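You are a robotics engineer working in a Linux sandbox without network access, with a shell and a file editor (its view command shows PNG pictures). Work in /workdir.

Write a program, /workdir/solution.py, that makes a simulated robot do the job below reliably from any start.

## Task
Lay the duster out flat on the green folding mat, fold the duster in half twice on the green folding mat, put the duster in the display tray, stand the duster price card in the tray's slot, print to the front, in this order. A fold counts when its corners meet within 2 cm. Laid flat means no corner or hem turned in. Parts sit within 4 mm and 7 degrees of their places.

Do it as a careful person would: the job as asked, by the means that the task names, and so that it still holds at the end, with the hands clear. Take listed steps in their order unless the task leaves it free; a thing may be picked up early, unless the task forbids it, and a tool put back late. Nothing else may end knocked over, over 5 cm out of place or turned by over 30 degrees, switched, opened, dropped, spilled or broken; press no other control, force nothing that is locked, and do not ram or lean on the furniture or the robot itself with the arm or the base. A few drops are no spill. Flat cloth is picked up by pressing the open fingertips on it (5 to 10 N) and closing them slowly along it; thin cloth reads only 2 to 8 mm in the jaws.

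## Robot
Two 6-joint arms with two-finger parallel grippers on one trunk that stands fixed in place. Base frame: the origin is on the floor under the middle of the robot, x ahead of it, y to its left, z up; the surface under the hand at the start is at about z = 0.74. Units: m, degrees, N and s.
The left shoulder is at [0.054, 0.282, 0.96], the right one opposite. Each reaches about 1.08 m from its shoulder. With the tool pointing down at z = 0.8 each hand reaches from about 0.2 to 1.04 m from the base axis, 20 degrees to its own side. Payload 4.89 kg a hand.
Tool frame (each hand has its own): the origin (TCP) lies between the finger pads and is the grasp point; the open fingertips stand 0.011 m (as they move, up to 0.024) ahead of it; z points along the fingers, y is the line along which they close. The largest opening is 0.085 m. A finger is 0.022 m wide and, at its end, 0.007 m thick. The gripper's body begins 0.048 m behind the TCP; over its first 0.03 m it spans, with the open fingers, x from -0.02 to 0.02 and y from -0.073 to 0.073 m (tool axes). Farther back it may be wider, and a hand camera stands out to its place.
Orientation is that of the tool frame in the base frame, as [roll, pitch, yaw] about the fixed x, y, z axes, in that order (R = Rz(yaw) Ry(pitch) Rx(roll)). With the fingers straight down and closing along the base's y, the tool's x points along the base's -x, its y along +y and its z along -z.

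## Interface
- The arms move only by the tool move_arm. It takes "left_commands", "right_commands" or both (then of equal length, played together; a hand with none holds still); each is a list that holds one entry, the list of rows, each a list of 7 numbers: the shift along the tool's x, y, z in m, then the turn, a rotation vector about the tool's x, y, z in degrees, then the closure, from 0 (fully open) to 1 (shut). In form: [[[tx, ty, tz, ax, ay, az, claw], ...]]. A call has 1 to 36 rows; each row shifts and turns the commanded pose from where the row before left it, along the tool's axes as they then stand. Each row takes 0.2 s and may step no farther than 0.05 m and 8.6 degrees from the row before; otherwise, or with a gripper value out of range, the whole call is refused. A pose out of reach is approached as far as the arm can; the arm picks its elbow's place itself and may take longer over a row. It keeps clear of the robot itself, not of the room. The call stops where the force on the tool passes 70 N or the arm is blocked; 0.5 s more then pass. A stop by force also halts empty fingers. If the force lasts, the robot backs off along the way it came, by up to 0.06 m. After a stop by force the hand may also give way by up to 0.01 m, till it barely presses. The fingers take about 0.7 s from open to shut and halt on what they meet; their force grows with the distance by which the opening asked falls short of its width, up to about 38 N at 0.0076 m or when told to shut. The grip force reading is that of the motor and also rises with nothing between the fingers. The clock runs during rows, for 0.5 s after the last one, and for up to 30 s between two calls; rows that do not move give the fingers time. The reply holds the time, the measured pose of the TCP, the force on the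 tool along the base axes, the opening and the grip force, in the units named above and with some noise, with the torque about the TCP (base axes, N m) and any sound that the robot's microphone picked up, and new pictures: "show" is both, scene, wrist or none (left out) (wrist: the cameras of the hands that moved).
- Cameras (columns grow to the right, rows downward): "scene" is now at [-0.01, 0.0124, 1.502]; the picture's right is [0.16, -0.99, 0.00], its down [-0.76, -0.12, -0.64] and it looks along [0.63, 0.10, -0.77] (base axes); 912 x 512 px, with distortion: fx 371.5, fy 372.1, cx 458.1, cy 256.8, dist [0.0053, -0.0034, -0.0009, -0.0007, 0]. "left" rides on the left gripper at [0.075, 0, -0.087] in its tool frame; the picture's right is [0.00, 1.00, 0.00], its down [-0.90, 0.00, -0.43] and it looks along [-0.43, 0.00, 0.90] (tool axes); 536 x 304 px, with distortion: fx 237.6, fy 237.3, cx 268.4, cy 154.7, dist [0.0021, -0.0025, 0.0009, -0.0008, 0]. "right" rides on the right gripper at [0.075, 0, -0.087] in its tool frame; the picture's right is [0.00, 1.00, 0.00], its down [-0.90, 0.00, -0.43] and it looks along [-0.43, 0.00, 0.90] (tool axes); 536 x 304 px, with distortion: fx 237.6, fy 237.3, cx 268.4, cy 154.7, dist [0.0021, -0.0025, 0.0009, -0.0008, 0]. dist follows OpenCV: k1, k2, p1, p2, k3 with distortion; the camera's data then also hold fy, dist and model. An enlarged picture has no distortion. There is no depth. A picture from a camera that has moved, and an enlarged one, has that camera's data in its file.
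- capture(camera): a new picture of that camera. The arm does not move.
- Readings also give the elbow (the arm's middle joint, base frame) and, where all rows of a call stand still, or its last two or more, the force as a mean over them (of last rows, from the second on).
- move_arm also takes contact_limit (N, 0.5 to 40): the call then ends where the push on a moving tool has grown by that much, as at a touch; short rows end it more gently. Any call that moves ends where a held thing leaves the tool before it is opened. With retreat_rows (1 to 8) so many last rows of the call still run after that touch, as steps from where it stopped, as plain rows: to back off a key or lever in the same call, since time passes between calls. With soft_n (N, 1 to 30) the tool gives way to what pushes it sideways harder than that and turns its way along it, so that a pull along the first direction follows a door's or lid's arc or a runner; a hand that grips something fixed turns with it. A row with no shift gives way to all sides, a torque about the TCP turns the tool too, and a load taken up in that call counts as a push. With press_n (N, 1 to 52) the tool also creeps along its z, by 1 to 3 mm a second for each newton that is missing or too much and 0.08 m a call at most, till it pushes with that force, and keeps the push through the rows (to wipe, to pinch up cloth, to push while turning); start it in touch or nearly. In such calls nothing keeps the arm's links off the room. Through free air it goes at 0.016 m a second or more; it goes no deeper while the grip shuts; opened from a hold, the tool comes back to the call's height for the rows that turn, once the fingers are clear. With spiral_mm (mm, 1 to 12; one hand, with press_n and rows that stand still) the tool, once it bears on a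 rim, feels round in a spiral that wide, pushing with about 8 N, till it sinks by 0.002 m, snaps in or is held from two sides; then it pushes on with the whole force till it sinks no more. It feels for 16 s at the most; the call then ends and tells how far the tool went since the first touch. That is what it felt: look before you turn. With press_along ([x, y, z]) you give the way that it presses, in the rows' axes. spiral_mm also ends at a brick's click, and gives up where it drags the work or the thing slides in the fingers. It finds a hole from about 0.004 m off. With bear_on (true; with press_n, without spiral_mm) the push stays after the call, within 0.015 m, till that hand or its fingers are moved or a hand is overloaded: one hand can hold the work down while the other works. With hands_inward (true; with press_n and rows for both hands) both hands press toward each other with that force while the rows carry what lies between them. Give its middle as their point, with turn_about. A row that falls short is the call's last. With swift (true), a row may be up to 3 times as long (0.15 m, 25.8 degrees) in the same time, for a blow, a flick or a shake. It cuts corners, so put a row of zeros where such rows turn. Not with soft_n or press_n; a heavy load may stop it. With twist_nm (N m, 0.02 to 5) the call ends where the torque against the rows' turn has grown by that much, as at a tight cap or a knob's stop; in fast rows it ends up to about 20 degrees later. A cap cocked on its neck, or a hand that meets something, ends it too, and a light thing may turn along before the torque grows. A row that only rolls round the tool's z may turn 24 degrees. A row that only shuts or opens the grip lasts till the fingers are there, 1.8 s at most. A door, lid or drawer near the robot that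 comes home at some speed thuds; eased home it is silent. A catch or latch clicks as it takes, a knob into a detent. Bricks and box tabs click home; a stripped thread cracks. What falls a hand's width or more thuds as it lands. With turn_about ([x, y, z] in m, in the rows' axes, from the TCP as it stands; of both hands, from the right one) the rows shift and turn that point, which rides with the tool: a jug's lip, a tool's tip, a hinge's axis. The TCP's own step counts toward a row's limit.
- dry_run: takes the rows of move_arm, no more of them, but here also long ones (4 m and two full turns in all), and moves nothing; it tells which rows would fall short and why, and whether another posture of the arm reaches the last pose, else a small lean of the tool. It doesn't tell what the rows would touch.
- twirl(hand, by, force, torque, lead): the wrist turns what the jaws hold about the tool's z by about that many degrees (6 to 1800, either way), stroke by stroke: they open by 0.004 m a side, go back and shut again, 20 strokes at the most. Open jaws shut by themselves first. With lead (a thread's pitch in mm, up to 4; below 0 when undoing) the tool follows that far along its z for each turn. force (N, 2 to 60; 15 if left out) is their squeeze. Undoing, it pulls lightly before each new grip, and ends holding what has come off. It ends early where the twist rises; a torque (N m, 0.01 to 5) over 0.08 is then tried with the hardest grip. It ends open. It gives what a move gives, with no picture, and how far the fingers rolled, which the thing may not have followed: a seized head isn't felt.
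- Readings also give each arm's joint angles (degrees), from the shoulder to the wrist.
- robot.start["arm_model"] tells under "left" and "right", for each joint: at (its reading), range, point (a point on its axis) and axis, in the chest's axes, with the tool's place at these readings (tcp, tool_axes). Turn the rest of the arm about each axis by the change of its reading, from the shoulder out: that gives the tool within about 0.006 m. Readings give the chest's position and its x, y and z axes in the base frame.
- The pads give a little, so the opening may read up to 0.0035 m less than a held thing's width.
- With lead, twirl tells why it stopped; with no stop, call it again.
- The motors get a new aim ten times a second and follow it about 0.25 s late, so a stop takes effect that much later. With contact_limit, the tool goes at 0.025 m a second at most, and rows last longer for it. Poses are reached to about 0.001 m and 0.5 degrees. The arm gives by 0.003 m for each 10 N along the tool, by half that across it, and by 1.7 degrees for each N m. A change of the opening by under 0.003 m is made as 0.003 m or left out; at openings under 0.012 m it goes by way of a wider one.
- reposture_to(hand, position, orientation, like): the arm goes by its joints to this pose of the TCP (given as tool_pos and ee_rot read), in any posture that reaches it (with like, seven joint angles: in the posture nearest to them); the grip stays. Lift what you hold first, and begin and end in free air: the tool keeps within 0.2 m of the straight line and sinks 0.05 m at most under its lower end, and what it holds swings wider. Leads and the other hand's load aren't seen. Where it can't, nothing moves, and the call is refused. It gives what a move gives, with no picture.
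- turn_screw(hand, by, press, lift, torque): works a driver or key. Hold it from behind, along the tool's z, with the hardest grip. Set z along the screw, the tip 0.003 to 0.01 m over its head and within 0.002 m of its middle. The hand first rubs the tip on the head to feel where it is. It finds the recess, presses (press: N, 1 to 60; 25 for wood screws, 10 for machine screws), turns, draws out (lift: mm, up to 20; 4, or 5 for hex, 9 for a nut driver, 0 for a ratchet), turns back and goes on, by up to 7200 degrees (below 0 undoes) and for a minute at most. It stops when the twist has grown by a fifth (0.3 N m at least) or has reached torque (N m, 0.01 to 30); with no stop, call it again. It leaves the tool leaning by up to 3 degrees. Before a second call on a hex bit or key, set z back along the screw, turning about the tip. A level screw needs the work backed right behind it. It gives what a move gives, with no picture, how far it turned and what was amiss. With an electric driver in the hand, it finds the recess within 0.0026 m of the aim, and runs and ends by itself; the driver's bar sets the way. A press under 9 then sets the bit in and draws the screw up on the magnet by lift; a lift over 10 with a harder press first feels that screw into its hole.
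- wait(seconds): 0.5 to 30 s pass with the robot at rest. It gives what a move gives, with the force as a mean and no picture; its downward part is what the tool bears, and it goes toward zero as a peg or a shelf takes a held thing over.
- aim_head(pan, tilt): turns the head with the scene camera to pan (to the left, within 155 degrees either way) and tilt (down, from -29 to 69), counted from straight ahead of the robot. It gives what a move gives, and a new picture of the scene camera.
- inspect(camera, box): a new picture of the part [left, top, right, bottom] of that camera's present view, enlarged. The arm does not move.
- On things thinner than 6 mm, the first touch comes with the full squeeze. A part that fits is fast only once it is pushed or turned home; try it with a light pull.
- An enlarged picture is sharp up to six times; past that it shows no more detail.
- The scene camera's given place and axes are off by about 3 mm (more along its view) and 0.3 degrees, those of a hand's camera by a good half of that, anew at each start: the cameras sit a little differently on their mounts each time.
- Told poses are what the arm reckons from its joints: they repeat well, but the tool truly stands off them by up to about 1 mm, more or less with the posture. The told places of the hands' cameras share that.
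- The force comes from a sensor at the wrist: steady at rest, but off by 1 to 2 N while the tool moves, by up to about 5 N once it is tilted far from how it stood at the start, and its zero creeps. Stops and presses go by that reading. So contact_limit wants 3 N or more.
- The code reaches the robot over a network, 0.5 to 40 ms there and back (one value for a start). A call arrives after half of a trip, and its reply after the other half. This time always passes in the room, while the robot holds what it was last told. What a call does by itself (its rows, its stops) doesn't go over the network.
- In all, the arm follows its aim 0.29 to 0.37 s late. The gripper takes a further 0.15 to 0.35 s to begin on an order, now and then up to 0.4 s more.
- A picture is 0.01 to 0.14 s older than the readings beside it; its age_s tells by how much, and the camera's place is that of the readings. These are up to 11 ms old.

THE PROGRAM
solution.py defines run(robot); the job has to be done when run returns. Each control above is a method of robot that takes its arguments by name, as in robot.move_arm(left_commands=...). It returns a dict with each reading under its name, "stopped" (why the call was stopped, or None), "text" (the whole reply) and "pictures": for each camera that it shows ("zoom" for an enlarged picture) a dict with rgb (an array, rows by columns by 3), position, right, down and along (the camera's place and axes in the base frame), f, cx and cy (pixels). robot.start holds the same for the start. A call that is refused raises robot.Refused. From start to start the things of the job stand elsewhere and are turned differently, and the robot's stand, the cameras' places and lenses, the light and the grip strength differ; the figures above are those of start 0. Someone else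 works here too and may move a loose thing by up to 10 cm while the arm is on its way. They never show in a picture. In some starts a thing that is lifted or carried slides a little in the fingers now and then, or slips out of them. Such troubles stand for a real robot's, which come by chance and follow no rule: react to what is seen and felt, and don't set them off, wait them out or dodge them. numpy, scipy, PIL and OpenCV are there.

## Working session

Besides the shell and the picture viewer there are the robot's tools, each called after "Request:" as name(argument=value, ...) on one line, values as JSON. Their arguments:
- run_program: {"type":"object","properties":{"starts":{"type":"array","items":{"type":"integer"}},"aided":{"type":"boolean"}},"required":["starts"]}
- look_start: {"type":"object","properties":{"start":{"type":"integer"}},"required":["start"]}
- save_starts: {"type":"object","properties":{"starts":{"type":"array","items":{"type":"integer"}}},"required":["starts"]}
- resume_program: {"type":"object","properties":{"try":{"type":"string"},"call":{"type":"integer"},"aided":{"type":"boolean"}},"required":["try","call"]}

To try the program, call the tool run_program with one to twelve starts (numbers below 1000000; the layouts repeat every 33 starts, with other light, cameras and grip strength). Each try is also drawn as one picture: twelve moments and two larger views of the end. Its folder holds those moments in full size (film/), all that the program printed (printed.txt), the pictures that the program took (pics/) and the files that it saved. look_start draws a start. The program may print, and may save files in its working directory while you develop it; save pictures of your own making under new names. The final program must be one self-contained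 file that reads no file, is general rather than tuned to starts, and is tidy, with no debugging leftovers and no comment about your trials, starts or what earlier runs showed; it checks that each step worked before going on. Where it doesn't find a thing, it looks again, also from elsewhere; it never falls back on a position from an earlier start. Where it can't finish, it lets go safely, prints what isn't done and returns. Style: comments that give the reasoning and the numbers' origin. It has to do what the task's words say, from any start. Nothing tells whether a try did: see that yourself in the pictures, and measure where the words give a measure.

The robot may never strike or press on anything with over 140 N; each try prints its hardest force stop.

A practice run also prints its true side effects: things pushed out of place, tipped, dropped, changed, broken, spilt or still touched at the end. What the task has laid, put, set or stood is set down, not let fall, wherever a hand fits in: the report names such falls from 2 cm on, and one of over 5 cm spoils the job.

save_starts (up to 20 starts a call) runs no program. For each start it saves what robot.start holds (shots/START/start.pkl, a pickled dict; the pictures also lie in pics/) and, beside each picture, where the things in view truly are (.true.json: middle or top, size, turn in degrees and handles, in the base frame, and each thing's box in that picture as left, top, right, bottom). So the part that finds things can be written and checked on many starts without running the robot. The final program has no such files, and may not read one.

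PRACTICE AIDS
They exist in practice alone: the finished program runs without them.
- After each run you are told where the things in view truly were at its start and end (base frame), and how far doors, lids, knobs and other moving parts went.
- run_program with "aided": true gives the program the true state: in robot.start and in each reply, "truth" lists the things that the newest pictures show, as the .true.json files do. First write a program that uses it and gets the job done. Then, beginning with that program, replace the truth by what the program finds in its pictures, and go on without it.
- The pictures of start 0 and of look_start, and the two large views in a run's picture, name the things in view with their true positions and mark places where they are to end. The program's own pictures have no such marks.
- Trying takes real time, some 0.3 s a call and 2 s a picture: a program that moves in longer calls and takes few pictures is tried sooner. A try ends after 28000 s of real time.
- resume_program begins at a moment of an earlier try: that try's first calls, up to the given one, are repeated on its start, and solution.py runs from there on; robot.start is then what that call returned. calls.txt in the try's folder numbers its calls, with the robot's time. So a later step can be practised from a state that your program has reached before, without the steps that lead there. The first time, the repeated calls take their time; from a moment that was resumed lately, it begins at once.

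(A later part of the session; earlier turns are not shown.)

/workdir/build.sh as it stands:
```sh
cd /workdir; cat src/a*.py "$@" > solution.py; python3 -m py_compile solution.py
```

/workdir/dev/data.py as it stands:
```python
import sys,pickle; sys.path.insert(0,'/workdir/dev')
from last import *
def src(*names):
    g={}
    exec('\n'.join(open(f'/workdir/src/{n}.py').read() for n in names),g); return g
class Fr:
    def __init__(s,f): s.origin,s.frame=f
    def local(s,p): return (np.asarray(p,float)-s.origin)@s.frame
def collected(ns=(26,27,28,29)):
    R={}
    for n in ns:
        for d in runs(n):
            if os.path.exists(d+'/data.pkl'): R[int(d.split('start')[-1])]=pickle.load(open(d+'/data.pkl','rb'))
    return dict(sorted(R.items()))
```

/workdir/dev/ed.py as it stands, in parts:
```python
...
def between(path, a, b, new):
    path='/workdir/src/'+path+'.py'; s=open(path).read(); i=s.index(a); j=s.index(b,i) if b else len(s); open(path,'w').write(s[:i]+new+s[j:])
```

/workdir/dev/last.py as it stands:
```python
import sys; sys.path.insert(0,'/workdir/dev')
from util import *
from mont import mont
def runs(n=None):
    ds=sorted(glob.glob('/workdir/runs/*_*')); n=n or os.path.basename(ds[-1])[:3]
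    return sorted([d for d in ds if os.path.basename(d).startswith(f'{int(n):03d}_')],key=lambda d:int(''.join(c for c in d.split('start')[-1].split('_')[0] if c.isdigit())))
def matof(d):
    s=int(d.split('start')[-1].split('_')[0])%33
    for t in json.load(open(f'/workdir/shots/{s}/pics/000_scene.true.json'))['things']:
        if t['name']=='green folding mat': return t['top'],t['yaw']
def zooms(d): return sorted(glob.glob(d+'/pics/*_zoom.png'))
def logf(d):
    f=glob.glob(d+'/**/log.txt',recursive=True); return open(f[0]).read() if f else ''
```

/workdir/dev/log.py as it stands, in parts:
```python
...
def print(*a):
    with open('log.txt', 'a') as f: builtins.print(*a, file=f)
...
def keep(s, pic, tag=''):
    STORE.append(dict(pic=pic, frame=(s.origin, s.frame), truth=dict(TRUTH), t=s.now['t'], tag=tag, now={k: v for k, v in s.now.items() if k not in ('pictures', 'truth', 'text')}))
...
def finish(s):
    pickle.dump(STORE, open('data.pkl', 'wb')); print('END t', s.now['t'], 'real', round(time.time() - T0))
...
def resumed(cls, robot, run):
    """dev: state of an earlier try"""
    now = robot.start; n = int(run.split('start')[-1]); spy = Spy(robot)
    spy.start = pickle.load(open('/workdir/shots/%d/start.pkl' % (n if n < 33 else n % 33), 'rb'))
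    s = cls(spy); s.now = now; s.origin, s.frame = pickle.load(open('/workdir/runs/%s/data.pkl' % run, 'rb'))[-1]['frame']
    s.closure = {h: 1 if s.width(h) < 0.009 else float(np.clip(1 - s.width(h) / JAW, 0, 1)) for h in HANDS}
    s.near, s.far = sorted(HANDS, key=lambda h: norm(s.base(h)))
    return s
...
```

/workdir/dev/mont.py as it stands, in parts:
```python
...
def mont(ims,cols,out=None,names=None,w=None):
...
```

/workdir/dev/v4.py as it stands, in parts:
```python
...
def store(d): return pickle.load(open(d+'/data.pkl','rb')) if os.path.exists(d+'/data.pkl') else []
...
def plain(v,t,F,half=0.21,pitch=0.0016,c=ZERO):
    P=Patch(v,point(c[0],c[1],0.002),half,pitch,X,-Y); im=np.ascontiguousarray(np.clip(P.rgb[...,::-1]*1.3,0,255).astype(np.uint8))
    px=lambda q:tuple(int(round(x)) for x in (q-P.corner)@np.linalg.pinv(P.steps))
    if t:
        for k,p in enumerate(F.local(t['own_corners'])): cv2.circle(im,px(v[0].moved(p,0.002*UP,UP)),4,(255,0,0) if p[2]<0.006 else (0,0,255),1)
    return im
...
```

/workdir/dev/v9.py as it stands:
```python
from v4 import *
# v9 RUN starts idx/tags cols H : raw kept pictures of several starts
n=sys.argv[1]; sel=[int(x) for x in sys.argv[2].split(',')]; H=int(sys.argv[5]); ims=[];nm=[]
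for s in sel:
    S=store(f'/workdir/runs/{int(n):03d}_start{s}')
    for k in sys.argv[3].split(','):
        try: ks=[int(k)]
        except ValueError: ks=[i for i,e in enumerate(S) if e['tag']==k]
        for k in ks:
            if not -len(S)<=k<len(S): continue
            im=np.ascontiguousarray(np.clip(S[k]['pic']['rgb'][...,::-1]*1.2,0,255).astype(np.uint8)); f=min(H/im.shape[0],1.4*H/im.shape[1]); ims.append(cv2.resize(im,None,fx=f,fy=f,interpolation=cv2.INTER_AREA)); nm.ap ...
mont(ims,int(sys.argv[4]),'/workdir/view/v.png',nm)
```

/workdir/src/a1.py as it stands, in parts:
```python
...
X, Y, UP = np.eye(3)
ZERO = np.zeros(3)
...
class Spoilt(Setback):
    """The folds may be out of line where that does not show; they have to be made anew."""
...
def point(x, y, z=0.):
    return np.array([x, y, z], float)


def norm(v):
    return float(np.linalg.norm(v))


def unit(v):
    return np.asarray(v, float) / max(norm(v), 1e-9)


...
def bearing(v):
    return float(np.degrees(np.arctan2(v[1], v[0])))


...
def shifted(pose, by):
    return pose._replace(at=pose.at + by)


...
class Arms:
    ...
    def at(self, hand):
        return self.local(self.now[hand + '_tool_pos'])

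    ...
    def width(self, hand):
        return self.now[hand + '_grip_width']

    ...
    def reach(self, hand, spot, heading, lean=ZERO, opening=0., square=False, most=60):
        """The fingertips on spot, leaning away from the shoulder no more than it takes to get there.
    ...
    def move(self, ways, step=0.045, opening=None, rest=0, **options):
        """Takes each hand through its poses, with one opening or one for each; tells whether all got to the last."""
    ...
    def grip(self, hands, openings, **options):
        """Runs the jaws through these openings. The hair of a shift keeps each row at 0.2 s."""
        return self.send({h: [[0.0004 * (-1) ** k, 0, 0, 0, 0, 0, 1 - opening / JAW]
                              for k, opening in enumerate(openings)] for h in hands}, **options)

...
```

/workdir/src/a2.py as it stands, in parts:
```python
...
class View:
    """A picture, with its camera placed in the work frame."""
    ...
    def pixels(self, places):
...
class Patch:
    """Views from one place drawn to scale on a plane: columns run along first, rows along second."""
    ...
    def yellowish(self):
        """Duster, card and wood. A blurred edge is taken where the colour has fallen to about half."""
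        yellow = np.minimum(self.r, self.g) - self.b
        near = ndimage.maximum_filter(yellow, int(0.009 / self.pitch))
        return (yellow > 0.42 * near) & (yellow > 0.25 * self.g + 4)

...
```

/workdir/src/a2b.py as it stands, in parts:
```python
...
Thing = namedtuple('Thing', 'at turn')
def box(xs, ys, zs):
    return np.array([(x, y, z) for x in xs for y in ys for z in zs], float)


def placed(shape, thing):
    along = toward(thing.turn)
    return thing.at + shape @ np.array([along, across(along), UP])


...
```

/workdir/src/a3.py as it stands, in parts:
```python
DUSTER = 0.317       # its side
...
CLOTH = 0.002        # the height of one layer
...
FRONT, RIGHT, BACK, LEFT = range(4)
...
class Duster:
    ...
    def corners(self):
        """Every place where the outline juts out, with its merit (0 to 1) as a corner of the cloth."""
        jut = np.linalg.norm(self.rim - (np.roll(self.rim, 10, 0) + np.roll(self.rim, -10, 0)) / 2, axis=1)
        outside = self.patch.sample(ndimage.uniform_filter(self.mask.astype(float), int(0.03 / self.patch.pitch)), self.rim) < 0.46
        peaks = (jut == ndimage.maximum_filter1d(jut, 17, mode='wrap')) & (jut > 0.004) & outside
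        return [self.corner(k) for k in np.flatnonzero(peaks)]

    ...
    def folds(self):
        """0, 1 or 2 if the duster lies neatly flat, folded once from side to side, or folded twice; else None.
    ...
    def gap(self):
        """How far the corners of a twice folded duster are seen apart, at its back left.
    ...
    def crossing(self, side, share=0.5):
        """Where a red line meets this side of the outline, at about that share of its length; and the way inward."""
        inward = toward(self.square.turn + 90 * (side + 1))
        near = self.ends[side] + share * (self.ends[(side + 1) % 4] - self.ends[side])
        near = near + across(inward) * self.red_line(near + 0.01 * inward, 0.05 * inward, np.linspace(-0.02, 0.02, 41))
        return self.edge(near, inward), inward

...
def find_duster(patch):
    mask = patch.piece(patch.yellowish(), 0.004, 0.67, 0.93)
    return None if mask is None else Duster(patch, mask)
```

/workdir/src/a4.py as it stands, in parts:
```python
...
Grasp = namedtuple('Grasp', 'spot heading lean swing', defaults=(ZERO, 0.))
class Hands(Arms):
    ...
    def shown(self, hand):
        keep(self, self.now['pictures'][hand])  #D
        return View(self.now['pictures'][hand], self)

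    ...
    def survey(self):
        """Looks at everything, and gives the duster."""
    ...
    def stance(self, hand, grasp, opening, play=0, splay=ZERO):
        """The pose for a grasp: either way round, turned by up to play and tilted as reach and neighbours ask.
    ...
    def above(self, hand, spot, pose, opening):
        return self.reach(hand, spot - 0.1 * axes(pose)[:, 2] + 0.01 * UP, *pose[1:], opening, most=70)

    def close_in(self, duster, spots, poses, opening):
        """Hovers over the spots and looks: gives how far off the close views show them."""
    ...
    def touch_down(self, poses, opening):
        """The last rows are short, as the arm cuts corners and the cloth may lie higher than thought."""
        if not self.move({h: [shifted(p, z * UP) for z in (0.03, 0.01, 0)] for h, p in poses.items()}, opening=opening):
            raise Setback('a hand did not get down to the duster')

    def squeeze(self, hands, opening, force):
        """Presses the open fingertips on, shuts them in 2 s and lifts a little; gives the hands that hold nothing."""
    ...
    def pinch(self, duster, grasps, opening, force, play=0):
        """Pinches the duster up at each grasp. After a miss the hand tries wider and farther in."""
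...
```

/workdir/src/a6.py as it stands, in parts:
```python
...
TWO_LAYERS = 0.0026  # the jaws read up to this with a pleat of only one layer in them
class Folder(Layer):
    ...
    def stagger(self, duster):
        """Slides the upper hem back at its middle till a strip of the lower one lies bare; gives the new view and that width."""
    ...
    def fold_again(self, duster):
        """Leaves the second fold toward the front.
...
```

View /workdir/view/w1.png

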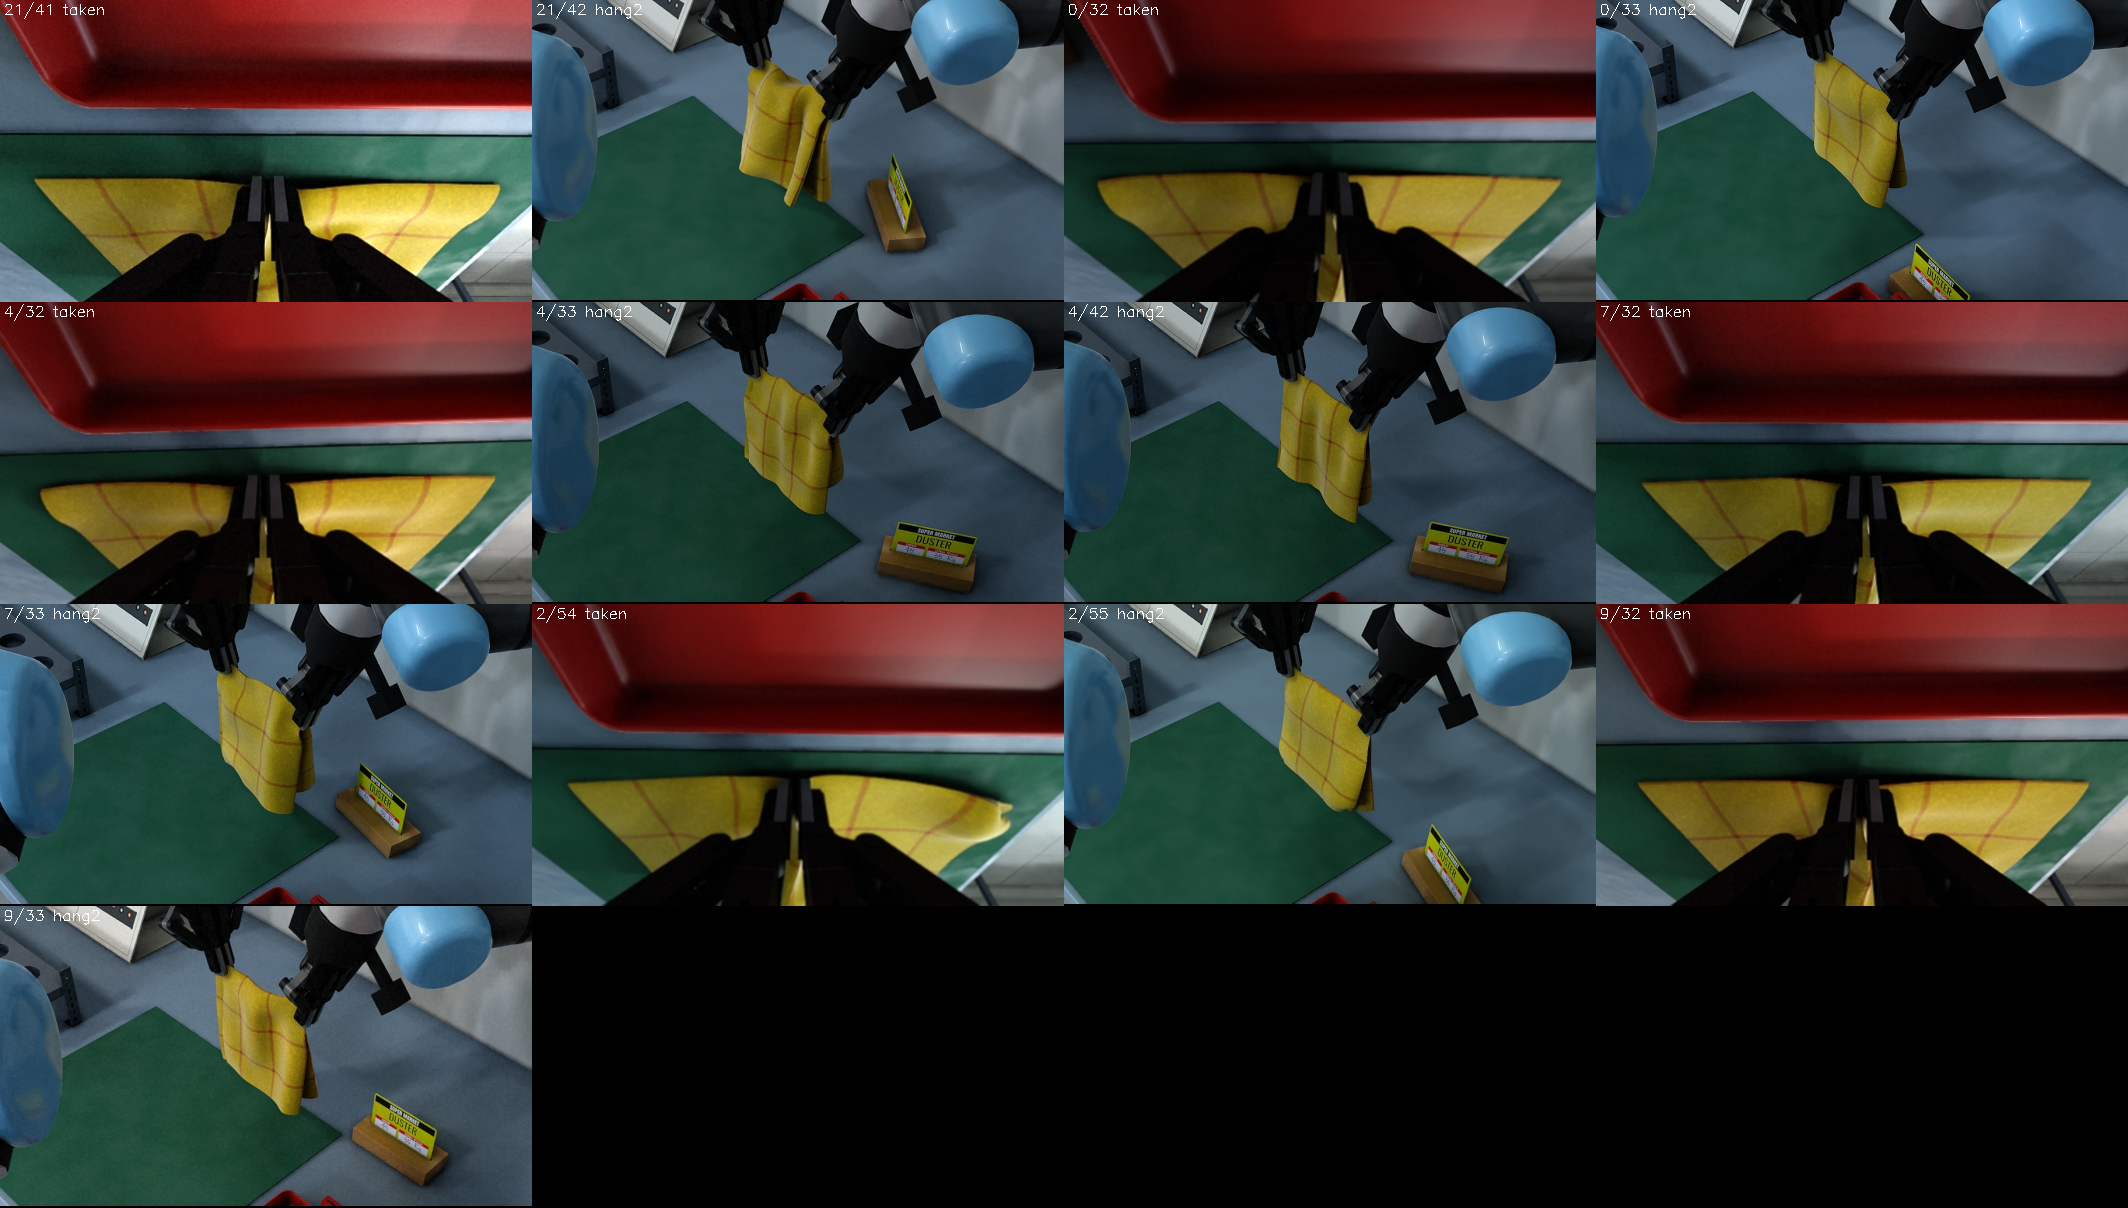

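```bash
cd /workdir; cat > dev/k12.py <<'EOF'
def run(robot):
    n = 29 if robot.start['t'] < 250 else 31
    s = resumed(Job, robot, '063_start%d' % n)
    try:
        duster = s.survey()
        duster, bare = s.stagger(duster)
        (edge, _), (loop, _) = duster.crossing(LEFT), duster.crossing(RIGHT)
        inward = unit(loop - edge)
        spot = loop - 0.006 * inward + 0.005 * UP
        pose = s.stance('right', Grasp(spot, bearing(-inward), -14 * inward), 0.05)
        print('right', pose)
        pose = shifted(pose, s.close_in(duster, {'right': spot}, {'right': pose}, 0.05)['right'])
        strip = edge + (0.45 * bare + 0.01) * inward
        s.pinch(duster, {'left': Grasp(strip + CLOTH * UP, bearing(inward), 30 * inward)}, 0.055, 7)
        v = View(s.robot.start['pictures']['scene'], s); at = v.pixels((edge + loop) / 2 + box((-0.1, 0.1), (-0.17, 0.17), (0, 0.06)))
        b = [int(x) for x in (*at.min(0), *at.max(0))]
        for height in (0.035, 0.05, 0.07, 0.09):
            s.move({'left': [s.reach('left', strip + 0.004 * inward + height * UP, *s.pose('left')[1:])]}, step=0.015, rest=1)
            keep(s, s.robot.capture(camera='right')['pictures']['right'], 'ridge')
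            keep(s, s.robot.inspect(camera='scene', box=b)['pictures']['zoom'], 'ridge')
    except Exception as e:
        print('FAIL', traceback.format_exc()[-700:])
    finish(s)
EOF
sh build.sh dev/log.py dev/k12.py; sed -n 166,173p runs/063_start31/calls.txt; for s in 0 1 3 4 7 9 21 22 29 30 31 2; do echo -n "$s: "; awk '/STEP 0/{f=1} f&&/squeeze/{printf "%s |", $0} /STEP 1/{if(f)exit}' runs/063_start$s/log.txt; echo; done
```

```text
166 291.6 s move_arm
167 292.6 s move_arm
168 295.9 s move_arm
169 295.9 s inspect
170 296.2 s inspect
171 296.2 s inspect
172 299.3 s move_arm
173 302.8 s move_arm
0:  squeeze [0.0025, 0.0025] |
1:  squeeze [0.0024, 0.0024] |
3:  squeeze [0.0027, 0.0027] |
4:  squeeze [0.0027, 0.0027] |
7:  squeeze [0.0023, 0.0023] |
9:  squeeze [0.0023, 0.0023] |
21:  squeeze [0.0027, 0.0027] |
22:  squeeze [0.0024, 0.0024] |
29:  squeeze [0.0024, 0.0024] |
30:  squeeze [0.0023, 0.0023] |
31:  squeeze [0.0024, 0.0024] |
2:  squeeze [0.0024, 0.0024] |
```

Request:
resume_program(try="063_start29", call=126, aided=true)

```text
start 29: the program ran to its end; ended at 254 s after 21 calls; force stops 0; side effects: du duster is still touched; picture: runs/064_start29/film.png
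truly, at the start (base frame, m): duster middle [0.777, 0.102, 0.761], its own corners [[0.753, 0.193, 0.743], [0.712, 0.078, 0.754], [0.738, -0.035, 0.743], [0.876, 0.162, 0.743]], 34% lying open; green folding mat top [0.741, 0.171, 0.742], turned -135.0 degrees; tray top [0.462, -0.03, 0.744], turned -135.0 degrees; duster price card middle [0.746, -0.186, 0.782], turned -117.0 degrees; travel bottle middle [0.858, 0.457, 0.793], turned -163.0 degrees; card stand middle [0.747, -0.187, 0.752], turned -117.0 degrees; price ticket middle [0.946, 0.412, 0.808], turned -135.0 degrees; travel bottle middle [0.9, 0.521, 0.793], turned -150.0 degrees; display tray middle [0.466, -0.035, 0.765], turned -135.0 degrees; price ticket middle [1.007, 0.473, 0.808], turned -135.0 degrees; travel bottle middle [0.964, 0.564, 0.793], turned -95.0 degrees
truly, at the end (base frame, m): duster middle [0.665, 0.125, 0.774], its own corners [[0.668, 0.247, 0.75], [0.671, 0.243, 0.743], [0.79, 0.125, 0.743], [0.783, 0.13, 0.748]], 37% lying open; green folding mat top [0.741, 0.171, 0.742], turned -135.0 degrees; tray top [0.462, -0.03, 0.744], turned -135.0 degrees; duster price card middle [0.746, -0.186, 0.782], turned -117.0 degrees; display tray middle [0.466, -0.035, 0.765], turned -135.0 degrees; card stand middle [0.747, -0.187, 0.752], turned -117.0 degrees; travel bottle middle [0.858, 0.457, 0.793], turned -163.0 degrees; price ticket middle [0.946, 0.412, 0.808], turned -135.0 degrees; travel bottle middle [0.9, 0.521, 0.793], turned -150.0 degrees; price ticket middle [1.007, 0.473, 0.808], turned -135.0 degrees
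```

```bash
cd /workdir/dev; cat ../runs/064_start29/log.txt; python3 v9.py 64 29 ridge 4 380; cp ../view/v.png ../view/w1.png
```

```text
SURVEY 3 call 4 t 229.1 folds 1 area 0.5 at [108 -20] 0.0 sides [156 316 155 313] bows [3 1 2 4] | open 0.53 top 12 true [  9 313   5 307]
  bare 0.011 0
right Pose(at=array([ 0.184, -0.02 ,  0.028]), heading=np.float64(179.8603866906918), lean=array([-14.   ,   0.034,   0.   ]))
  offset [ 3 -2] 0.0
 stance ('left', 180, array([30., -0.]))
  offset [-1 -1] 0.001
 squeeze [0.0031]
END t 253.7 real 943
```

View /workdir/view/w1.png

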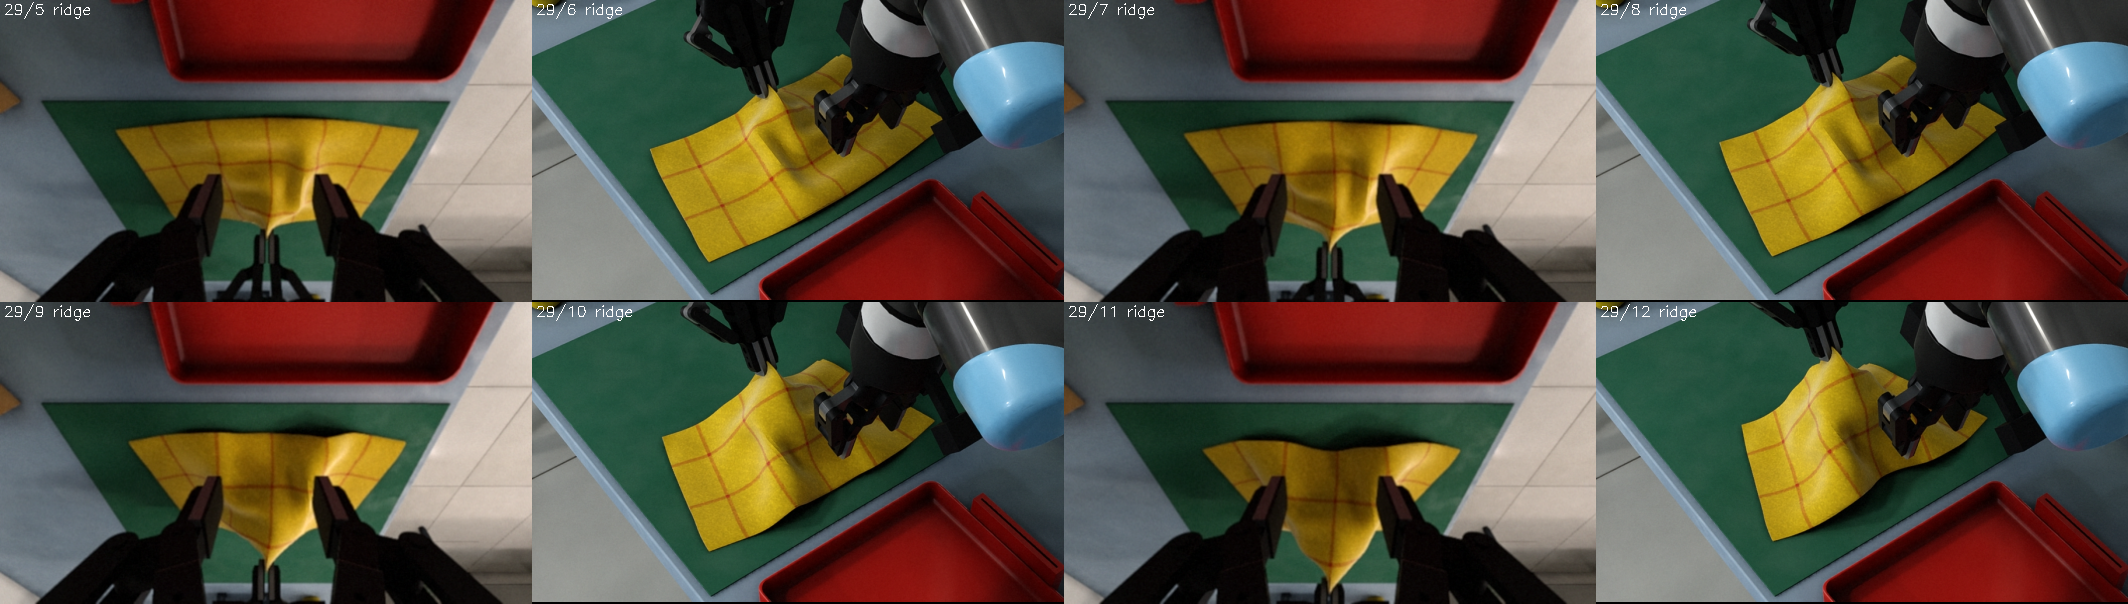

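```bash
cd /workdir/dev; cat v2.py | head -30; python3 - <<'EOF'
from v4 import *
S=store('/workdir/runs/064_start29')
for k in (2,3,5,7,9,11):
    e=S[k]; v=View(e['pic'],Fr(e['frame']))
    out=[]
    for z in (0.002,0.005):
        P=Patch([v],point(0.18,-0.02,z),0.04,0.0005); m=P.yellowish()
        out.append([round(1000*P.places[r][m[r]][:,0].max(),1) if m[r].any() else None for r in (30,80,130)])
    print(k,e['tag'],v.eye.round(3),out)
EOF
```

```text
from data import *
globals().update(src('a1','a2','a2b','a3'))
def draw(d,v,t=None,F=None,half=(0.165,0.13),c=None,pitch=0.001):
    c=d.middle if c is None else c
    P=Patch(v,point(c[0],c[1],0.002),half,pitch,X,-Y); im=np.ascontiguousarray(np.clip(P.rgb[...,::-1]*1.3,0,255).astype(np.uint8))
    px=lambda q:tuple(int(round(x)) for x in (q-P.corner)@np.linalg.pinv(P.steps))
    for q in d.rim[::2]: cv2.circle(im,px(q),0,(255,255,255),1)
    for k in d.corners(): cv2.putText(im,'%d'%(k.merit*100),px(k.at),0,0.4,(255,255,255),1); cv2.circle(im,px(k.at),2,(255,255,0),-1)
    a,b=d.handles(); cv2.line(im,px(a.at),px(b.at),(255,0,255),1)
    if t:
        for k,p in enumerate(F.local(t['own_corners'])): cv2.circle(im,px(v[0].moved(p,0.002*UP,UP)),5,(255,0,0) if p[2]<0.006 else (0,0,255),1)
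    return im
if __name__=='__main__':
    ims=[];nm=[]
    for s,D in collected().items():
        F=Fr(D['frame']); v=[View(D['surveyzoom']['pic'],F)]; t=D['survey']['truth'].get('duster') or D['surveyzoom']['truth']['duster']
        d=find_duster(Patch(v,point(0,0.03,0.002),0.28)); ims.append(draw(d,v,t,F)); nm.append(str(s))
    mont(ims[:16],4,'/workdir/view/v.png',nm[:16]); mont(ims[16:],4,'/workdir/view/v2.png',nm[16:])
2 survey1 [-0.001 -0.152  0.558] [[None, None, np.float64(185.0)], [None, None, np.float64(184.0)]]
3  [ 0.303 -0.021  0.202] [[np.float64(188.0), np.float64(187.0), np.float64(187.5)], [np.float64(190.0), np.float64(189.0), np.float64(189.5)]]
5 ridge [ 0.303 -0.021  0.202] [[np.float64(183.0), np.float64(183.0), np.float64(183.0)], [np.float64(185.0), np.float64(184.5), np.float64(185.0)]]
7 ridge [ 0.303 -0.021  0.202] [[np.float64(178.0), np.float64(179.5), np.float64(180.0)], [np.float64(179.5), np.float64(181.5), np.float64(181.5)]]
9 ridge [ 0.303 -0.021  0.202] [[np.float64(167.0), np.float64(169.0), np.float64(168.0)], [np.float64(169.0), np.float64(171.0), np.float64(170.0)]]
11 ridge [ 0.303 -0.021  0.202] [[np.float64(149.0), np.float64(145.5), np.float64(151.5)], [np.float64(151.5), np.float64(147.5), np.float64(154.0)]]
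```

```bash
cd /workdir/dev; cat ed.py; python3 - <<'EOF'
from ed import *
between('a6', "        spot = loop - 0.006 * inward + 0.005 * UP", "        keep(self, self.robot.capture(camera='right')", '''        spot = loop - P.get('deep', 0.01) * inward + 0.005 * UP      # so the fingers' lowest edge is on the first fold itself
        pose = self.stance('right', Grasp(spot, bearing(-inward), -14 * inward), 0.05)
        strip = edge + (0.45 * bare + 0.01) * inward
        self.pinch(duster, {'left': Grasp(strip + CLOTH * UP, bearing(inward), 30 * inward)}, 0.055, 7)
        self.move({'left': [self.reach('left', strip + 0.004 * inward + 0.035 * UP, *self.pose('left')[1:])]}, step=0.015)
        # The lift drags the duster by some millimetres, so the right hand looks only now.
        for deeper in (0, 0.004, -0.004):
            self.move({'right': [self.above('right', spot, pose, 0.05)]}, opening=0.05, rest=1, show='wrist')
            offset = duster.offset(self.shown('right'), loop)
            self.touch_down({'right': shifted(pose, (-0.003 * inward if offset is None else offset) - deeper * inward)}, 0.05)
            self.squeeze(['right'], 0.05, 5)
            if self.width('right') >= TWO_LAYERS:
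                break
            self.grip(['right'], [0.05] * 3)
        else:
            raise Spoilt('the right hand did not get both layers')
''')
EOF
cat > k12.py <<'EOF'
def run(robot):
    s = resumed(Job, robot, '063_start29')
    try:
        d = s.survey(); s.fold_again(d); d = s.survey(); print('  gap', d.gap())
    except Exception as e:
        print('FAIL', traceback.format_exc()[-700:])
    finish(s)
EOF
cd ..; sh build.sh dev/log.py dev/k12.py; sed -n '/def fold_again/,/def lay_square/p' src/a6.py
```

```text
def sub(path, old, new, count=1):
    path='/workdir/src/'+path+'.py'; s=open(path).read(); assert old in s, (path, old[:60]); open(path,'w').write(s.replace(old,new,count))
def between(path, a, b, new):
    path='/workdir/src/'+path+'.py'; s=open(path).read(); i=s.index(a); j=s.index(b,i) if b else len(s); open(path,'w').write(s[:i]+new+s[j:])
    def fold_again(self, duster):
        """Leaves the second fold toward the front.

        Fingers pressed on two layers draw up only the upper one. So that one is slid back, and the left hand
        pinches the bare strip of the lower one, whose ridge then carries both. The right hand closes on that ridge."""
        duster, bare = self.stagger(duster)
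        (edge, _), (loop, _) = duster.crossing(LEFT), duster.crossing(RIGHT)
        inward = unit(loop - edge)
        spot = loop - P.get('deep', 0.01) * inward + 0.005 * UP      # so the fingers' lowest edge is on the first fold itself
        pose = self.stance('right', Grasp(spot, bearing(-inward), -14 * inward), 0.05)
        strip = edge + (0.45 * bare + 0.01) * inward
        self.pinch(duster, {'left': Grasp(strip + CLOTH * UP, bearing(inward), 30 * inward)}, 0.055, 7)
        self.move({'left': [self.reach('left', strip + 0.004 * inward + 0.035 * UP, *self.pose('left')[1:])]}, step=0.015)
        # The lift drags the duster by some millimetres, so the right hand looks only now.
        for deeper in (0, 0.004, -0.004):
            self.move({'right': [self.above('right', spot, pose, 0.05)]}, opening=0.05, rest=1, show='wrist')
            offset = duster.offset(self.shown('right'), loop)
            self.touch_down({'right': shifted(pose, (-0.003 * inward if offset is None else offset) - deeper * inward)}, 0.05)
            self.squeeze(['right'], 0.05, 5)
            if self.width('right') >= TWO_LAYERS:
                break
            self.grip(['right'], [0.05] * 3)
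        else:
            raise Spoilt('the right hand did not get both layers')
        keep(self, self.robot.capture(camera='right')['pictures']['right'], 'taken')  #D
        self.lift(0.06, norm(self.tips('left') - self.tips('right')) - 0.004, splay=18, step=0.015)
        self.tauten(1.2, self.span + 0.02)
        self.lay_square()

    def lay_square(self):
```

Request:
resume_program(try="063_start29", call=126, aided=true)

```text
start 29: the program ran to its end; ended at 274 s after 30 calls; force stops 0; side effects: none; picture: runs/065_start29/film.png
truly, at the start (base frame, m): duster middle [0.777, 0.102, 0.761], its own corners [[0.753, 0.193, 0.743], [0.712, 0.078, 0.754], [0.738, -0.035, 0.743], [0.876, 0.162, 0.743]], 34% lying open; green folding mat top [0.741, 0.171, 0.742], turned -135.0 degrees; tray top [0.462, -0.03, 0.744], turned -135.0 degrees; duster price card middle [0.746, -0.186, 0.782], turned -117.0 degrees; travel bottle middle [0.858, 0.457, 0.793], turned -163.0 degrees; card stand middle [0.747, -0.187, 0.752], turned -117.0 degrees; price ticket middle [0.946, 0.412, 0.808], turned -135.0 degrees; travel bottle middle [0.9, 0.521, 0.793], turned -150.0 degrees; display tray middle [0.466, -0.035, 0.765], turned -135.0 degrees; price ticket middle [1.007, 0.473, 0.808], turned -135.0 degrees; travel bottle middle [0.964, 0.564, 0.793], turned -95.0 degrees
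truly, at the end (base frame, m): duster middle [0.635, 0.154, 0.746], its own corners [[0.731, 0.15, 0.743], [0.74, 0.157, 0.744], [0.744, 0.162, 0.745], [0.734, 0.149, 0.748]], 27% lying open; green folding mat top [0.741, 0.171, 0.742], turned -135.0 degrees; tray top [0.462, -0.03, 0.744], turned -135.0 degrees; duster price card middle [0.746, -0.186, 0.782], turned -117.0 degrees; display tray middle [0.466, -0.035, 0.765], turned -135.0 degrees
```

```bash
cd /workdir; cat runs/065_start29/log.txt
```

```text
SURVEY 3 call 4 t 229.0 folds 1 area 0.5 at [107 -21] 0.0 sides [157 317 155 311] bows [3 2 2 3] | open 0.53 top 12 true [  9 313   5 307]
  bare 0.011 0
 stance ('left', 180, array([30.,  0.]))
  offset [-1 -1] 0.001
 squeeze [0.0031]
  offset [-2 -3] 0.001
 squeeze [0.0031]
 taut 0.1 0.134:1.5
SURVEY 10 call 30 t 273.8 folds 2 area 0.26 at [ 87 -64] 2.0 sides [155 159 160 149] bows [6 2 5 5] | open 0.27 top 21 true [11  6 17  6] GAP 18 [ 8 -1  1] [-4  0  2] [-10  -1   3] [6 2 6]
  gap 0.016
END t 273.8 real 295
```

```bash
cd /workdir/dev; cat data.py | head -30; cat > t31.py <<'EOF'
from v4 import *
import glob
rows=[]
for n in (51,52,53,60,63,65):
  for d in runs(n):
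    S=store(d); s=d.split('start')[-1]
    for k,e in enumerate(S):
        if e['tag'] not in('survey0','tray'): continue
        F=Fr(e['frame']); tr=(S[k+1] if e['tag']=='survey0' else e)['truth'].get('duster')
        if not tr: continue
        o=F.local(tr['own_corners']); D=np.linalg.norm(o[:,None]-o,axis=-1)
        if D.max()>0.045: continue
        if e['tag']=='survey0':
            if o[:,0].mean()>0.2: continue
            v=[View(e['pic'],F),View(S[k+1]['pic'],F)]; du=find_duster(Patch(v,point(0,0.03,CLOTH),0.32))
        else:
            v=[View(e['pic'],F)]; du=find_duster(Patch(v,point(0.34,-0.05,0.008),0.25))
        if du is None: continue
        flat=placed(du.rim-du.square.at,Thing(ZERO,-du.square.turn))[:,:2]
        low,high=np.percentile(flat,(8,92),axis=0); over=high-low-DUSTER/2
        oo=placed(o-o.mean(0),Thing(ZERO,-du.square.turn))
        sides=np.linalg.norm(np.roll(du.ends,-1,0)-du.ends,axis=1)
        print(n,s,e['tag'][:4],'gap',round(D.max()*1e3),'ptp',(np.ptp(oo,axis=0)*1e3).round().astype(int),'g',round(du.gap()*1e3),'over',(over*1e3).round().astype(int),'sides',(sides*1e3).round().astype(int), du.folds())
EOF
python3 t31.py
```

```text
import sys,pickle; sys.path.insert(0,'/workdir/dev')
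from last import *
def src(*names):
    g={}
    exec('\n'.join(open(f'/workdir/src/{n}.py').read() for n in names),g); return g
class Fr:
    def __init__(s,f): s.origin,s.frame=f
    def local(s,p): return (np.asarray(p,float)-s.origin)@s.frame
def collected(ns=(26,27,28,29)):
    R={}
    for n in ns:
        for d in runs(n):
            if os.path.exists(d+'/data.pkl'): R[int(d.split('start')[-1])]=pickle.load(open(d+'/data.pkl','rb'))
    return dict(sorted(R.items()))
51 0 surv gap 13 ptp [ 9  9 11] g 7 over [1 3] sides [158 155 154 155] 2
51 0 tray gap 12 ptp [ 4  6 10] g 2 over [0 2] sides [158 157 153 155] 2
51 2 surv gap 15 ptp [12  9  6] g 12 over [0 8] sides [157 160 158 153] 2
51 2 tray gap 16 ptp [16 12  6] g 11 over [0 3] sides [159 153 150 157] 2
51 3 surv gap 13 ptp [ 4 12  7] g 7 over [2 4] sides [155 153 155 155] 2
51 3 tray gap 34 ptp [34  9  5] g 4 over [0 4] sides [156 155 153 157] 2
51 5 surv gap 18 ptp [14  6 17] g 10 over [4 1] sides [157 153 158 155] 2
51 5 tray gap 18 ptp [10  8 16] g 3 over [1 3] sides [159 157 155 155] 2
51 26 surv gap 9 ptp [1 7 7] g 4 over [1 3] sides [157 153 156 157] 2
51 26 surv gap 42 ptp [31 41  1] g 13 over [  7 -17] sides [160 137 152 122] None
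51 27 surv gap 7 ptp [6 1 5] g 8 over [2 0] sides [157 159 159 153] 2
51 27 tray gap 10 ptp [6 9 4] g 6 over [1 3] sides [161 158 157 155] 2
51 32 surv gap 19 ptp [19  2  6] g 14 over [3 2] sides [158 156 158 155] 2
51 32 tray gap 10 ptp [8 5 6] g 3 over [1 3] sides [156 156 155 157] 2
51 33 surv gap 20 ptp [13  7 17] g 11 over [5 2] sides [158 154 161 153] 2
51 33 tray gap 17 ptp [ 6  9 17] g 4 over [0 1] sides [158 157 154 158] 2
51 66 surv gap 10 ptp [4 6 8] g 3 over [-1 -2] sides [156 153 157 153] 2
51 66 tray gap 10 ptp [6 4 8] g 2 over [2 2] sides [156 160 157 156] 2
51 165 surv gap 13 ptp [ 8  6 11] g 5 over [2 0] sides [156 155 157 154] 2
51 165 tray gap 11 ptp [ 4  8 10] g 4 over [1 2] sides [157 155 156 154] 2
51 231 surv gap 29 ptp [18 27  6] g 21 over [  0 -12] sides [124 155 158 144] None
53 1 surv gap 17 ptp [15  5 13] g 14 over [1 1] sides [144 157 158 158] 2
53 1 surv gap 16 ptp [ 7  7 15] g 9 over [1 5] sides [149 155 158 164] 2
53 4 surv gap 11 ptp [3 8 9] g 4 over [2 3] sides [157 154 156 153] 2
53 6 surv gap 7 ptp [7 5 5] g 9 over [3 1] sides [156 158 156 153] 2
53 6 surv gap 9 ptp [4 9 4] g 9 over [3 1] sides [155 157 156 153] 2
53 6 surv gap 18 ptp [ 9 17  4] g 9 over [6 6] sides [155 156 155 156] 2
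53 6 surv gap 19 ptp [10 19  3] g 9 over [7 5] sides [157 156 154 155] 2
53 7 surv gap 18 ptp [ 5 12 16] g 8 over [2 6] sides [156 153 156 154] 2
53 7 tray gap 13 ptp [ 4  9 11] g 3 over [0 1] sides [156 157 157 153] 2
53 9 surv gap 14 ptp [ 7 13  7] g 10 over [1 0] sides [150 157 158 148] 2
53 11 surv gap 16 ptp [16  4  7] g 16 over [5 2] sides [155 157 160 149] 2
53 11 surv gap 11 ptp [ 4 10  6] g 10 over [3 4] sides [156 157 158 155] 2
53 12 surv gap 12 ptp [ 7 10 10] g 7 over [3 5] sides [157 154 160 155] 2
53 13 surv gap 42 ptp [40 12  8] g 17 over [20 16] sides [154 178 158 153] None
53 13 surv gap 16 ptp [ 8 13  5] g 9 over [2 9] sides [154 157 152 166] 2
53 13 surv gap 11 ptp [5 9 5] g 5 over [1 5] sides [159 155 156 157] 2
53 24 surv gap 11 ptp [10  9  7] g 7 over [5 3] sides [158 155 163 151] 2
53 24 tray gap 9 ptp [4 8 6] g 3 over [2 1] sides [158 158 157 155] 2
60 1 surv gap 15 ptp [12  8 10] g 9 over [4 1] sides [155 155 157 156] 2
60 1 surv gap 14 ptp [ 4 13 10] g 3 over [2 3] sides [156 154 157 157] 2
60 1 tray gap 25 ptp [21 16 13] g 10 over [0 4] sides [158 152 146 158] 2
60 5 surv gap 13 ptp [10  6 10] g 12 over [4 1] sides [155 155 162 150] 2
60 5 surv gap 12 ptp [ 8 10  9] g 9 over [3 3] sides [157 157 157 154] 2
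60 5 tray gap 12 ptp [ 5 10  7] g 6 over [2 3] sides [150 158 161 157] 2
60 13 surv gap 9 ptp [6 6 5] g 8 over [3 2] sides [159 156 157 155] 2
60 13 tray gap 17 ptp [ 7 16  5] g 8 over [1 6] sides [156 157 156 159] 2
60 16 surv gap 18 ptp [18  4  5] g 12 over [ 9 -2] sides [154 156 157 150] 2
60 16 surv gap 14 ptp [11 11  7] g 7 over [1 3] sides [146 159 159 161] 2
60 16 tray gap 21 ptp [ 6 20  6] g 4 over [-2  5] sides [148 157 157 162] 2
60 22 surv gap 29 ptp [23 19 19] g 16 over [11  5] sides [160 158 158 148] 2
60 23 surv gap 14 ptp [ 2 10 14] g 3 over [2 1] sides [157 154 156 157] 2
60 23 tray gap 17 ptp [ 4 12 13] g 3 over [1 2] sides [157 157 157 157] 2
60 25 surv gap 11 ptp [ 4 11  8] g 8 over [3 5] sides [160 153 155 155] 2
60 25 tray gap 20 ptp [19 11  2] g 4 over [-2 -1] sides [158 149 150 155] 2
60 28 surv gap 13 ptp [ 7  4 12] g 4 over [2 1] sides [158 155 158 153] 2
60 28 tray gap 15 ptp [ 5 10 13] g 3 over [-1  3] sides [158 157 157 155] 2
60 29 surv gap 14 ptp [11  5 11] g 6 over [2 1] sides [159 155 158 155] 2
60 29 tray gap 29 ptp [ 6 28  9] g 4 over [-2  3] sides [152 157 155 155] 2
60 30 surv gap 16 ptp [15 10  5] g 12 over [4 0] sides [156 157 159 156] 2
60 30 surv gap 35 ptp [20 28  5] g 4 over [4 5] sides [158 157 157 157] 2
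60 30 tray gap 35 ptp [19 29  4] g 2 over [1 3] sides [157 158 155 157] 2
60 31 surv gap 18 ptp [ 7  6 16] g 7 over [4 2] sides [157 159 161 153] 2
60 31 tray gap 22 ptp [10 14 14] g 4 over [2 3] sides [156 157 158 153] 2
63 0 surv gap 17 ptp [ 5  7 15] g 3 over [3 1] sides [157 152 156 153] 2
63 0 surv gap 14 ptp [ 3  8 12] g 4 over [2 0] sides [158 151 155 156] 2
63 0 tray gap 18 ptp [ 4 15 12] g 3 over [1 2] sides [158 157 155 155] 2
63 0 tray gap 17 ptp [ 4 15 10] g 4 over [0 2] sides [158 156 155 156] 2
63 1 surv gap 13 ptp [ 4 11 10] g 4 over [3 2] sides [157 153 160 155] 2
63 1 surv gap 13 ptp [ 3 11  9] g 3 over [2 2] sides [159 153 158 155] 2
63 1 tray gap 13 ptp [ 6 10 10] g 3 over [2 1] sides [159 155 159 157] 2
63 1 tray gap 14 ptp [ 5 11 10] g 4 over [0 2] sides [159 157 157 157] 2
63 2 surv gap 30 ptp [28 18  6] g 11 over [5 5] sides [159 158 163 150] 2
63 2 surv gap 28 ptp [26 17  6] g 9 over [6 4] sides [160 157 161 152] 2
63 2 tray gap 26 ptp [20 17  4] g 6 over [-2  2] sides [156 154 148 153] 2
63 2 tray gap 27 ptp [21 18  4] g 5 over [-1  2] sides [158 151 151 155] 2
63 3 surv gap 13 ptp [ 9  8 11] g 9 over [2 2] sides [156 154 158 154] 2
63 3 surv gap 12 ptp [ 7  8 10] g 7 over [2 2] sides [156 154 157 154] 2
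63 3 tray gap 12 ptp [ 5  8 11] g 4 over [-1  1] sides [157 153 157 153] 2
63 3 tray gap 12 ptp [ 4  8 10] g 4 over [-1  0] sides [155 155 156 155] 2
63 4 surv gap 21 ptp [19  8 10] g 15 over [ 3 -1] sides [159 151 154 155] 2
63 4 surv gap 19 ptp [17  9  9] g 14 over [ 3 -1] sides [160 153 153 153] 2
63 4 surv gap 11 ptp [ 2  9 10] g 4 over [3 1] sides [159 153 157 153] 2
63 4 surv gap 10 ptp [2 9 8] g 4 over [3 1] sides [160 152 156 153] 2
63 4 tray gap 12 ptp [11  5 11] g 3 over [1 0] sides [157 153 156 155] 2
63 4 tray gap 13 ptp [11  6  9] g 2 over [1 1] sides [158 155 155 156] 2
63 7 surv gap 20 ptp [ 8 11 18] g 8 over [3 2] sides [157 152 156 156] 2
63 7 surv gap 14 ptp [ 5  8 13] g 5 over [2 1] sides [159 151 156 156] 2
63 7 tray gap 16 ptp [ 4 12 14] g 7 over [2 1] sides [157 154 150 157] 2
63 7 tray gap 13 ptp [ 6 13 10] g 5 over [3 2] sides [157 154 158 151] 2
63 9 surv gap 9 ptp [2 7 9] g 3 over [2 3] sides [159 155 157 159] 2
63 9 surv gap 9 ptp [2 7 8] g 3 over [2 2] sides [160 154 157 157] 2
63 9 tray gap 10 ptp [3 7 9] g 3 over [1 2] sides [156 157 157 153] 2
63 9 tray gap 11 ptp [4 8 8] g 3 over [1 2] sides [155 158 157 153] 2
63 21 surv gap 20 ptp [15 16  4] g 14 over [2 1] sides [153 159 159 150] 2
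63 21 surv gap 21 ptp [13 16  5] g 13 over [2 1] sides [152 158 159 152] 2
63 21 tray gap 24 ptp [ 6 24  3] g 9 over [1 8] sides [147 159 155 165] 2
63 21 tray gap 25 ptp [ 6 25  3] g 7 over [0 6] sides [147 157 155 165] 2
63 22 surv gap 15 ptp [ 7  5 13] g 5 over [2 0] sides [157 155 157 157] 2
63 22 surv gap 12 ptp [ 4  5 11] g 4 over [2 0] sides [156 156 155 156] 2
63 22 tray gap 14 ptp [ 1  6 13] g 3 over [1 2] sides [156 157 158 155] 2
63 22 tray gap 12 ptp [ 1  8 10] g 4 over [1 2] sides [157 156 158 157] 2
63 30 surv gap 12 ptp [ 9 10  5] g 6 over [4 2] sides [157 154 156 156] 2
63 30 surv gap 12 ptp [ 8 12  4] g 5 over [3 1] sides [158 152 158 156] 2
63 30 tray gap 9 ptp [4 8 4] g 3 over [1 3] sides [157 159 155 157] 2
63 30 tray gap 10 ptp [6 9 4] g 2 over [1 3] sides [158 159 153 158] 2
65 29 surv gap 18 ptp [18  3  5] g 16 over [3 2] sides [155 159 160 149] 2
```

```bash
cd /workdir/dev; cat > v12.py <<'EOF'
from v4 import *
ims=[];nm=[]
for s,D in collected().items():
    if s not in (8,15,0,4): continue
    F=Fr(D['frame']); v=[View(D['surveyzoom']['pic'],F)]; t=D['survey']['truth'].get('duster') or D['surveyzoom']['truth']['duster']
    d=find_duster(Patch(v,point(0,0.03,0.002),0.28)); im=plain(v,t,F,half=0.25,pitch=0.001)
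    print(s,F.local(t['own_corners']).round(3).tolist(),[(c.at[:2].round(3),round(bearing(c.inward)),round(c.merit,2)) for c in d.corners()])
    ims.append(im); nm.append(str(s))
mont(ims,4,'/workdir/view/w1.png',nm)
EOF
python3 v12.py; cat k11.py | head -60
```

```text
0 [[-0.095, -0.002, 0.001], [0.018, 0.011, 0.001], [0.099, 0.137, 0.001], [-0.183, 0.124, 0.001]] [(array([-0.065, -0.047]), 87, np.float64(0.38)), (array([-0.112,  0.009]), 23, np.float64(0.02)), (array([-0.181,  0.124]), -15, np.float64(0.44)), (array([0.097, 0.137]), -169, np.float64(0.87)), (array([0.016, 0.009]), 156, np.float64(0.0)), (array([-0.007, -0.014]), 121, np.float64(0.0))]
def run(robot):
    s = Job(Spy(robot))
    def dry(name, L, R):
        try:
            ways = {}
            for h, seq in (('left', L), ('right', R)):
                ways[h] = [s.reach(h, point(*q[:3]), q[3], point(*q[4]) if len(q) > 4 else ZERO, most=88) for q in seq]
            rows, ends = s.rows(ways, 0.2, 40)
            t = s.robot.dry_run(**{h + '_commands': [[[*map(float, r), 1.] for r in rows[h][:36]]] for h in rows})['text']
            print(name, ends, [p.lean[:2].round().astype(int).tolist() for p in ways['left'][1:]], t[:130].replace('\n', '|'))
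        except Exception as e: print(name, 'X', e)
    try:
        s.find_work(); d = s.survey(); print(s.tray, s.stand, s.near, [(h, s.at(h), s.pose(h).heading) for h in HANDS])
        s.move({'left': [s.reach('left', point(0.2, -0.3, 0.25), 180, point(-30, 50), most=70)], 'right': [s.reach('right', point(-0.1, 0.05, 0.35), 180)]})
        for ln in (45, 60, 75):
          for a in (100, 120, 145):
            o = tuple(ln * toward(a)[:2])
            dry(f'off{ln},{a}', [(0.18, -0.1, 0.25, 180, o), (0.18, 0.065, 0.29, 180, o), (0.18, -0.045, 0.247, 180, o), (0.18, -0.13, 0.16, 180, o), (0.18, -0.27, 0.01, 180)],
                [(-0.11, -0.1, 0.25, 180), (-0.11, 0.065, 0.29, 180), (-0.11, -0.045, 0.247, 180), (-0.11, -0.13, 0.16, 180), (-0.11, -0.27, 0.01, 180)])
        for ln in (0, 30, 60):
            o = tuple(ln * toward(125)[:2])
            dry(f'up{ln}', [(0.15, -0.15, 0.3, 225, o), (0.17, -0.28, 0.35, 225, o), (0.17, -0.28, 0.06, 225, o)], [(-0.05, 0.05, 0.3, 135), (-0.1, -0.28, 0.35, 135), (-0.1, -0.28, 0.06, 135)])
        print(robot.start['arm_model']['right'])
    except Exception as e:
        print('FAIL', traceback.format_exc()[-700:])
    finish(s)Traceback (most recent call last):
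  File "/workdir/dev/v12.py", line 5, in <module>
    F=Fr(D['frame']); v=[View(D['surveyzoom']['pic'],F)]; t=D['survey']['truth'].get('duster') or D['surveyzoom']['truth']['duster']
         ~^^^^^^^^^
TypeError: list indices must be integers or slices, not str
```

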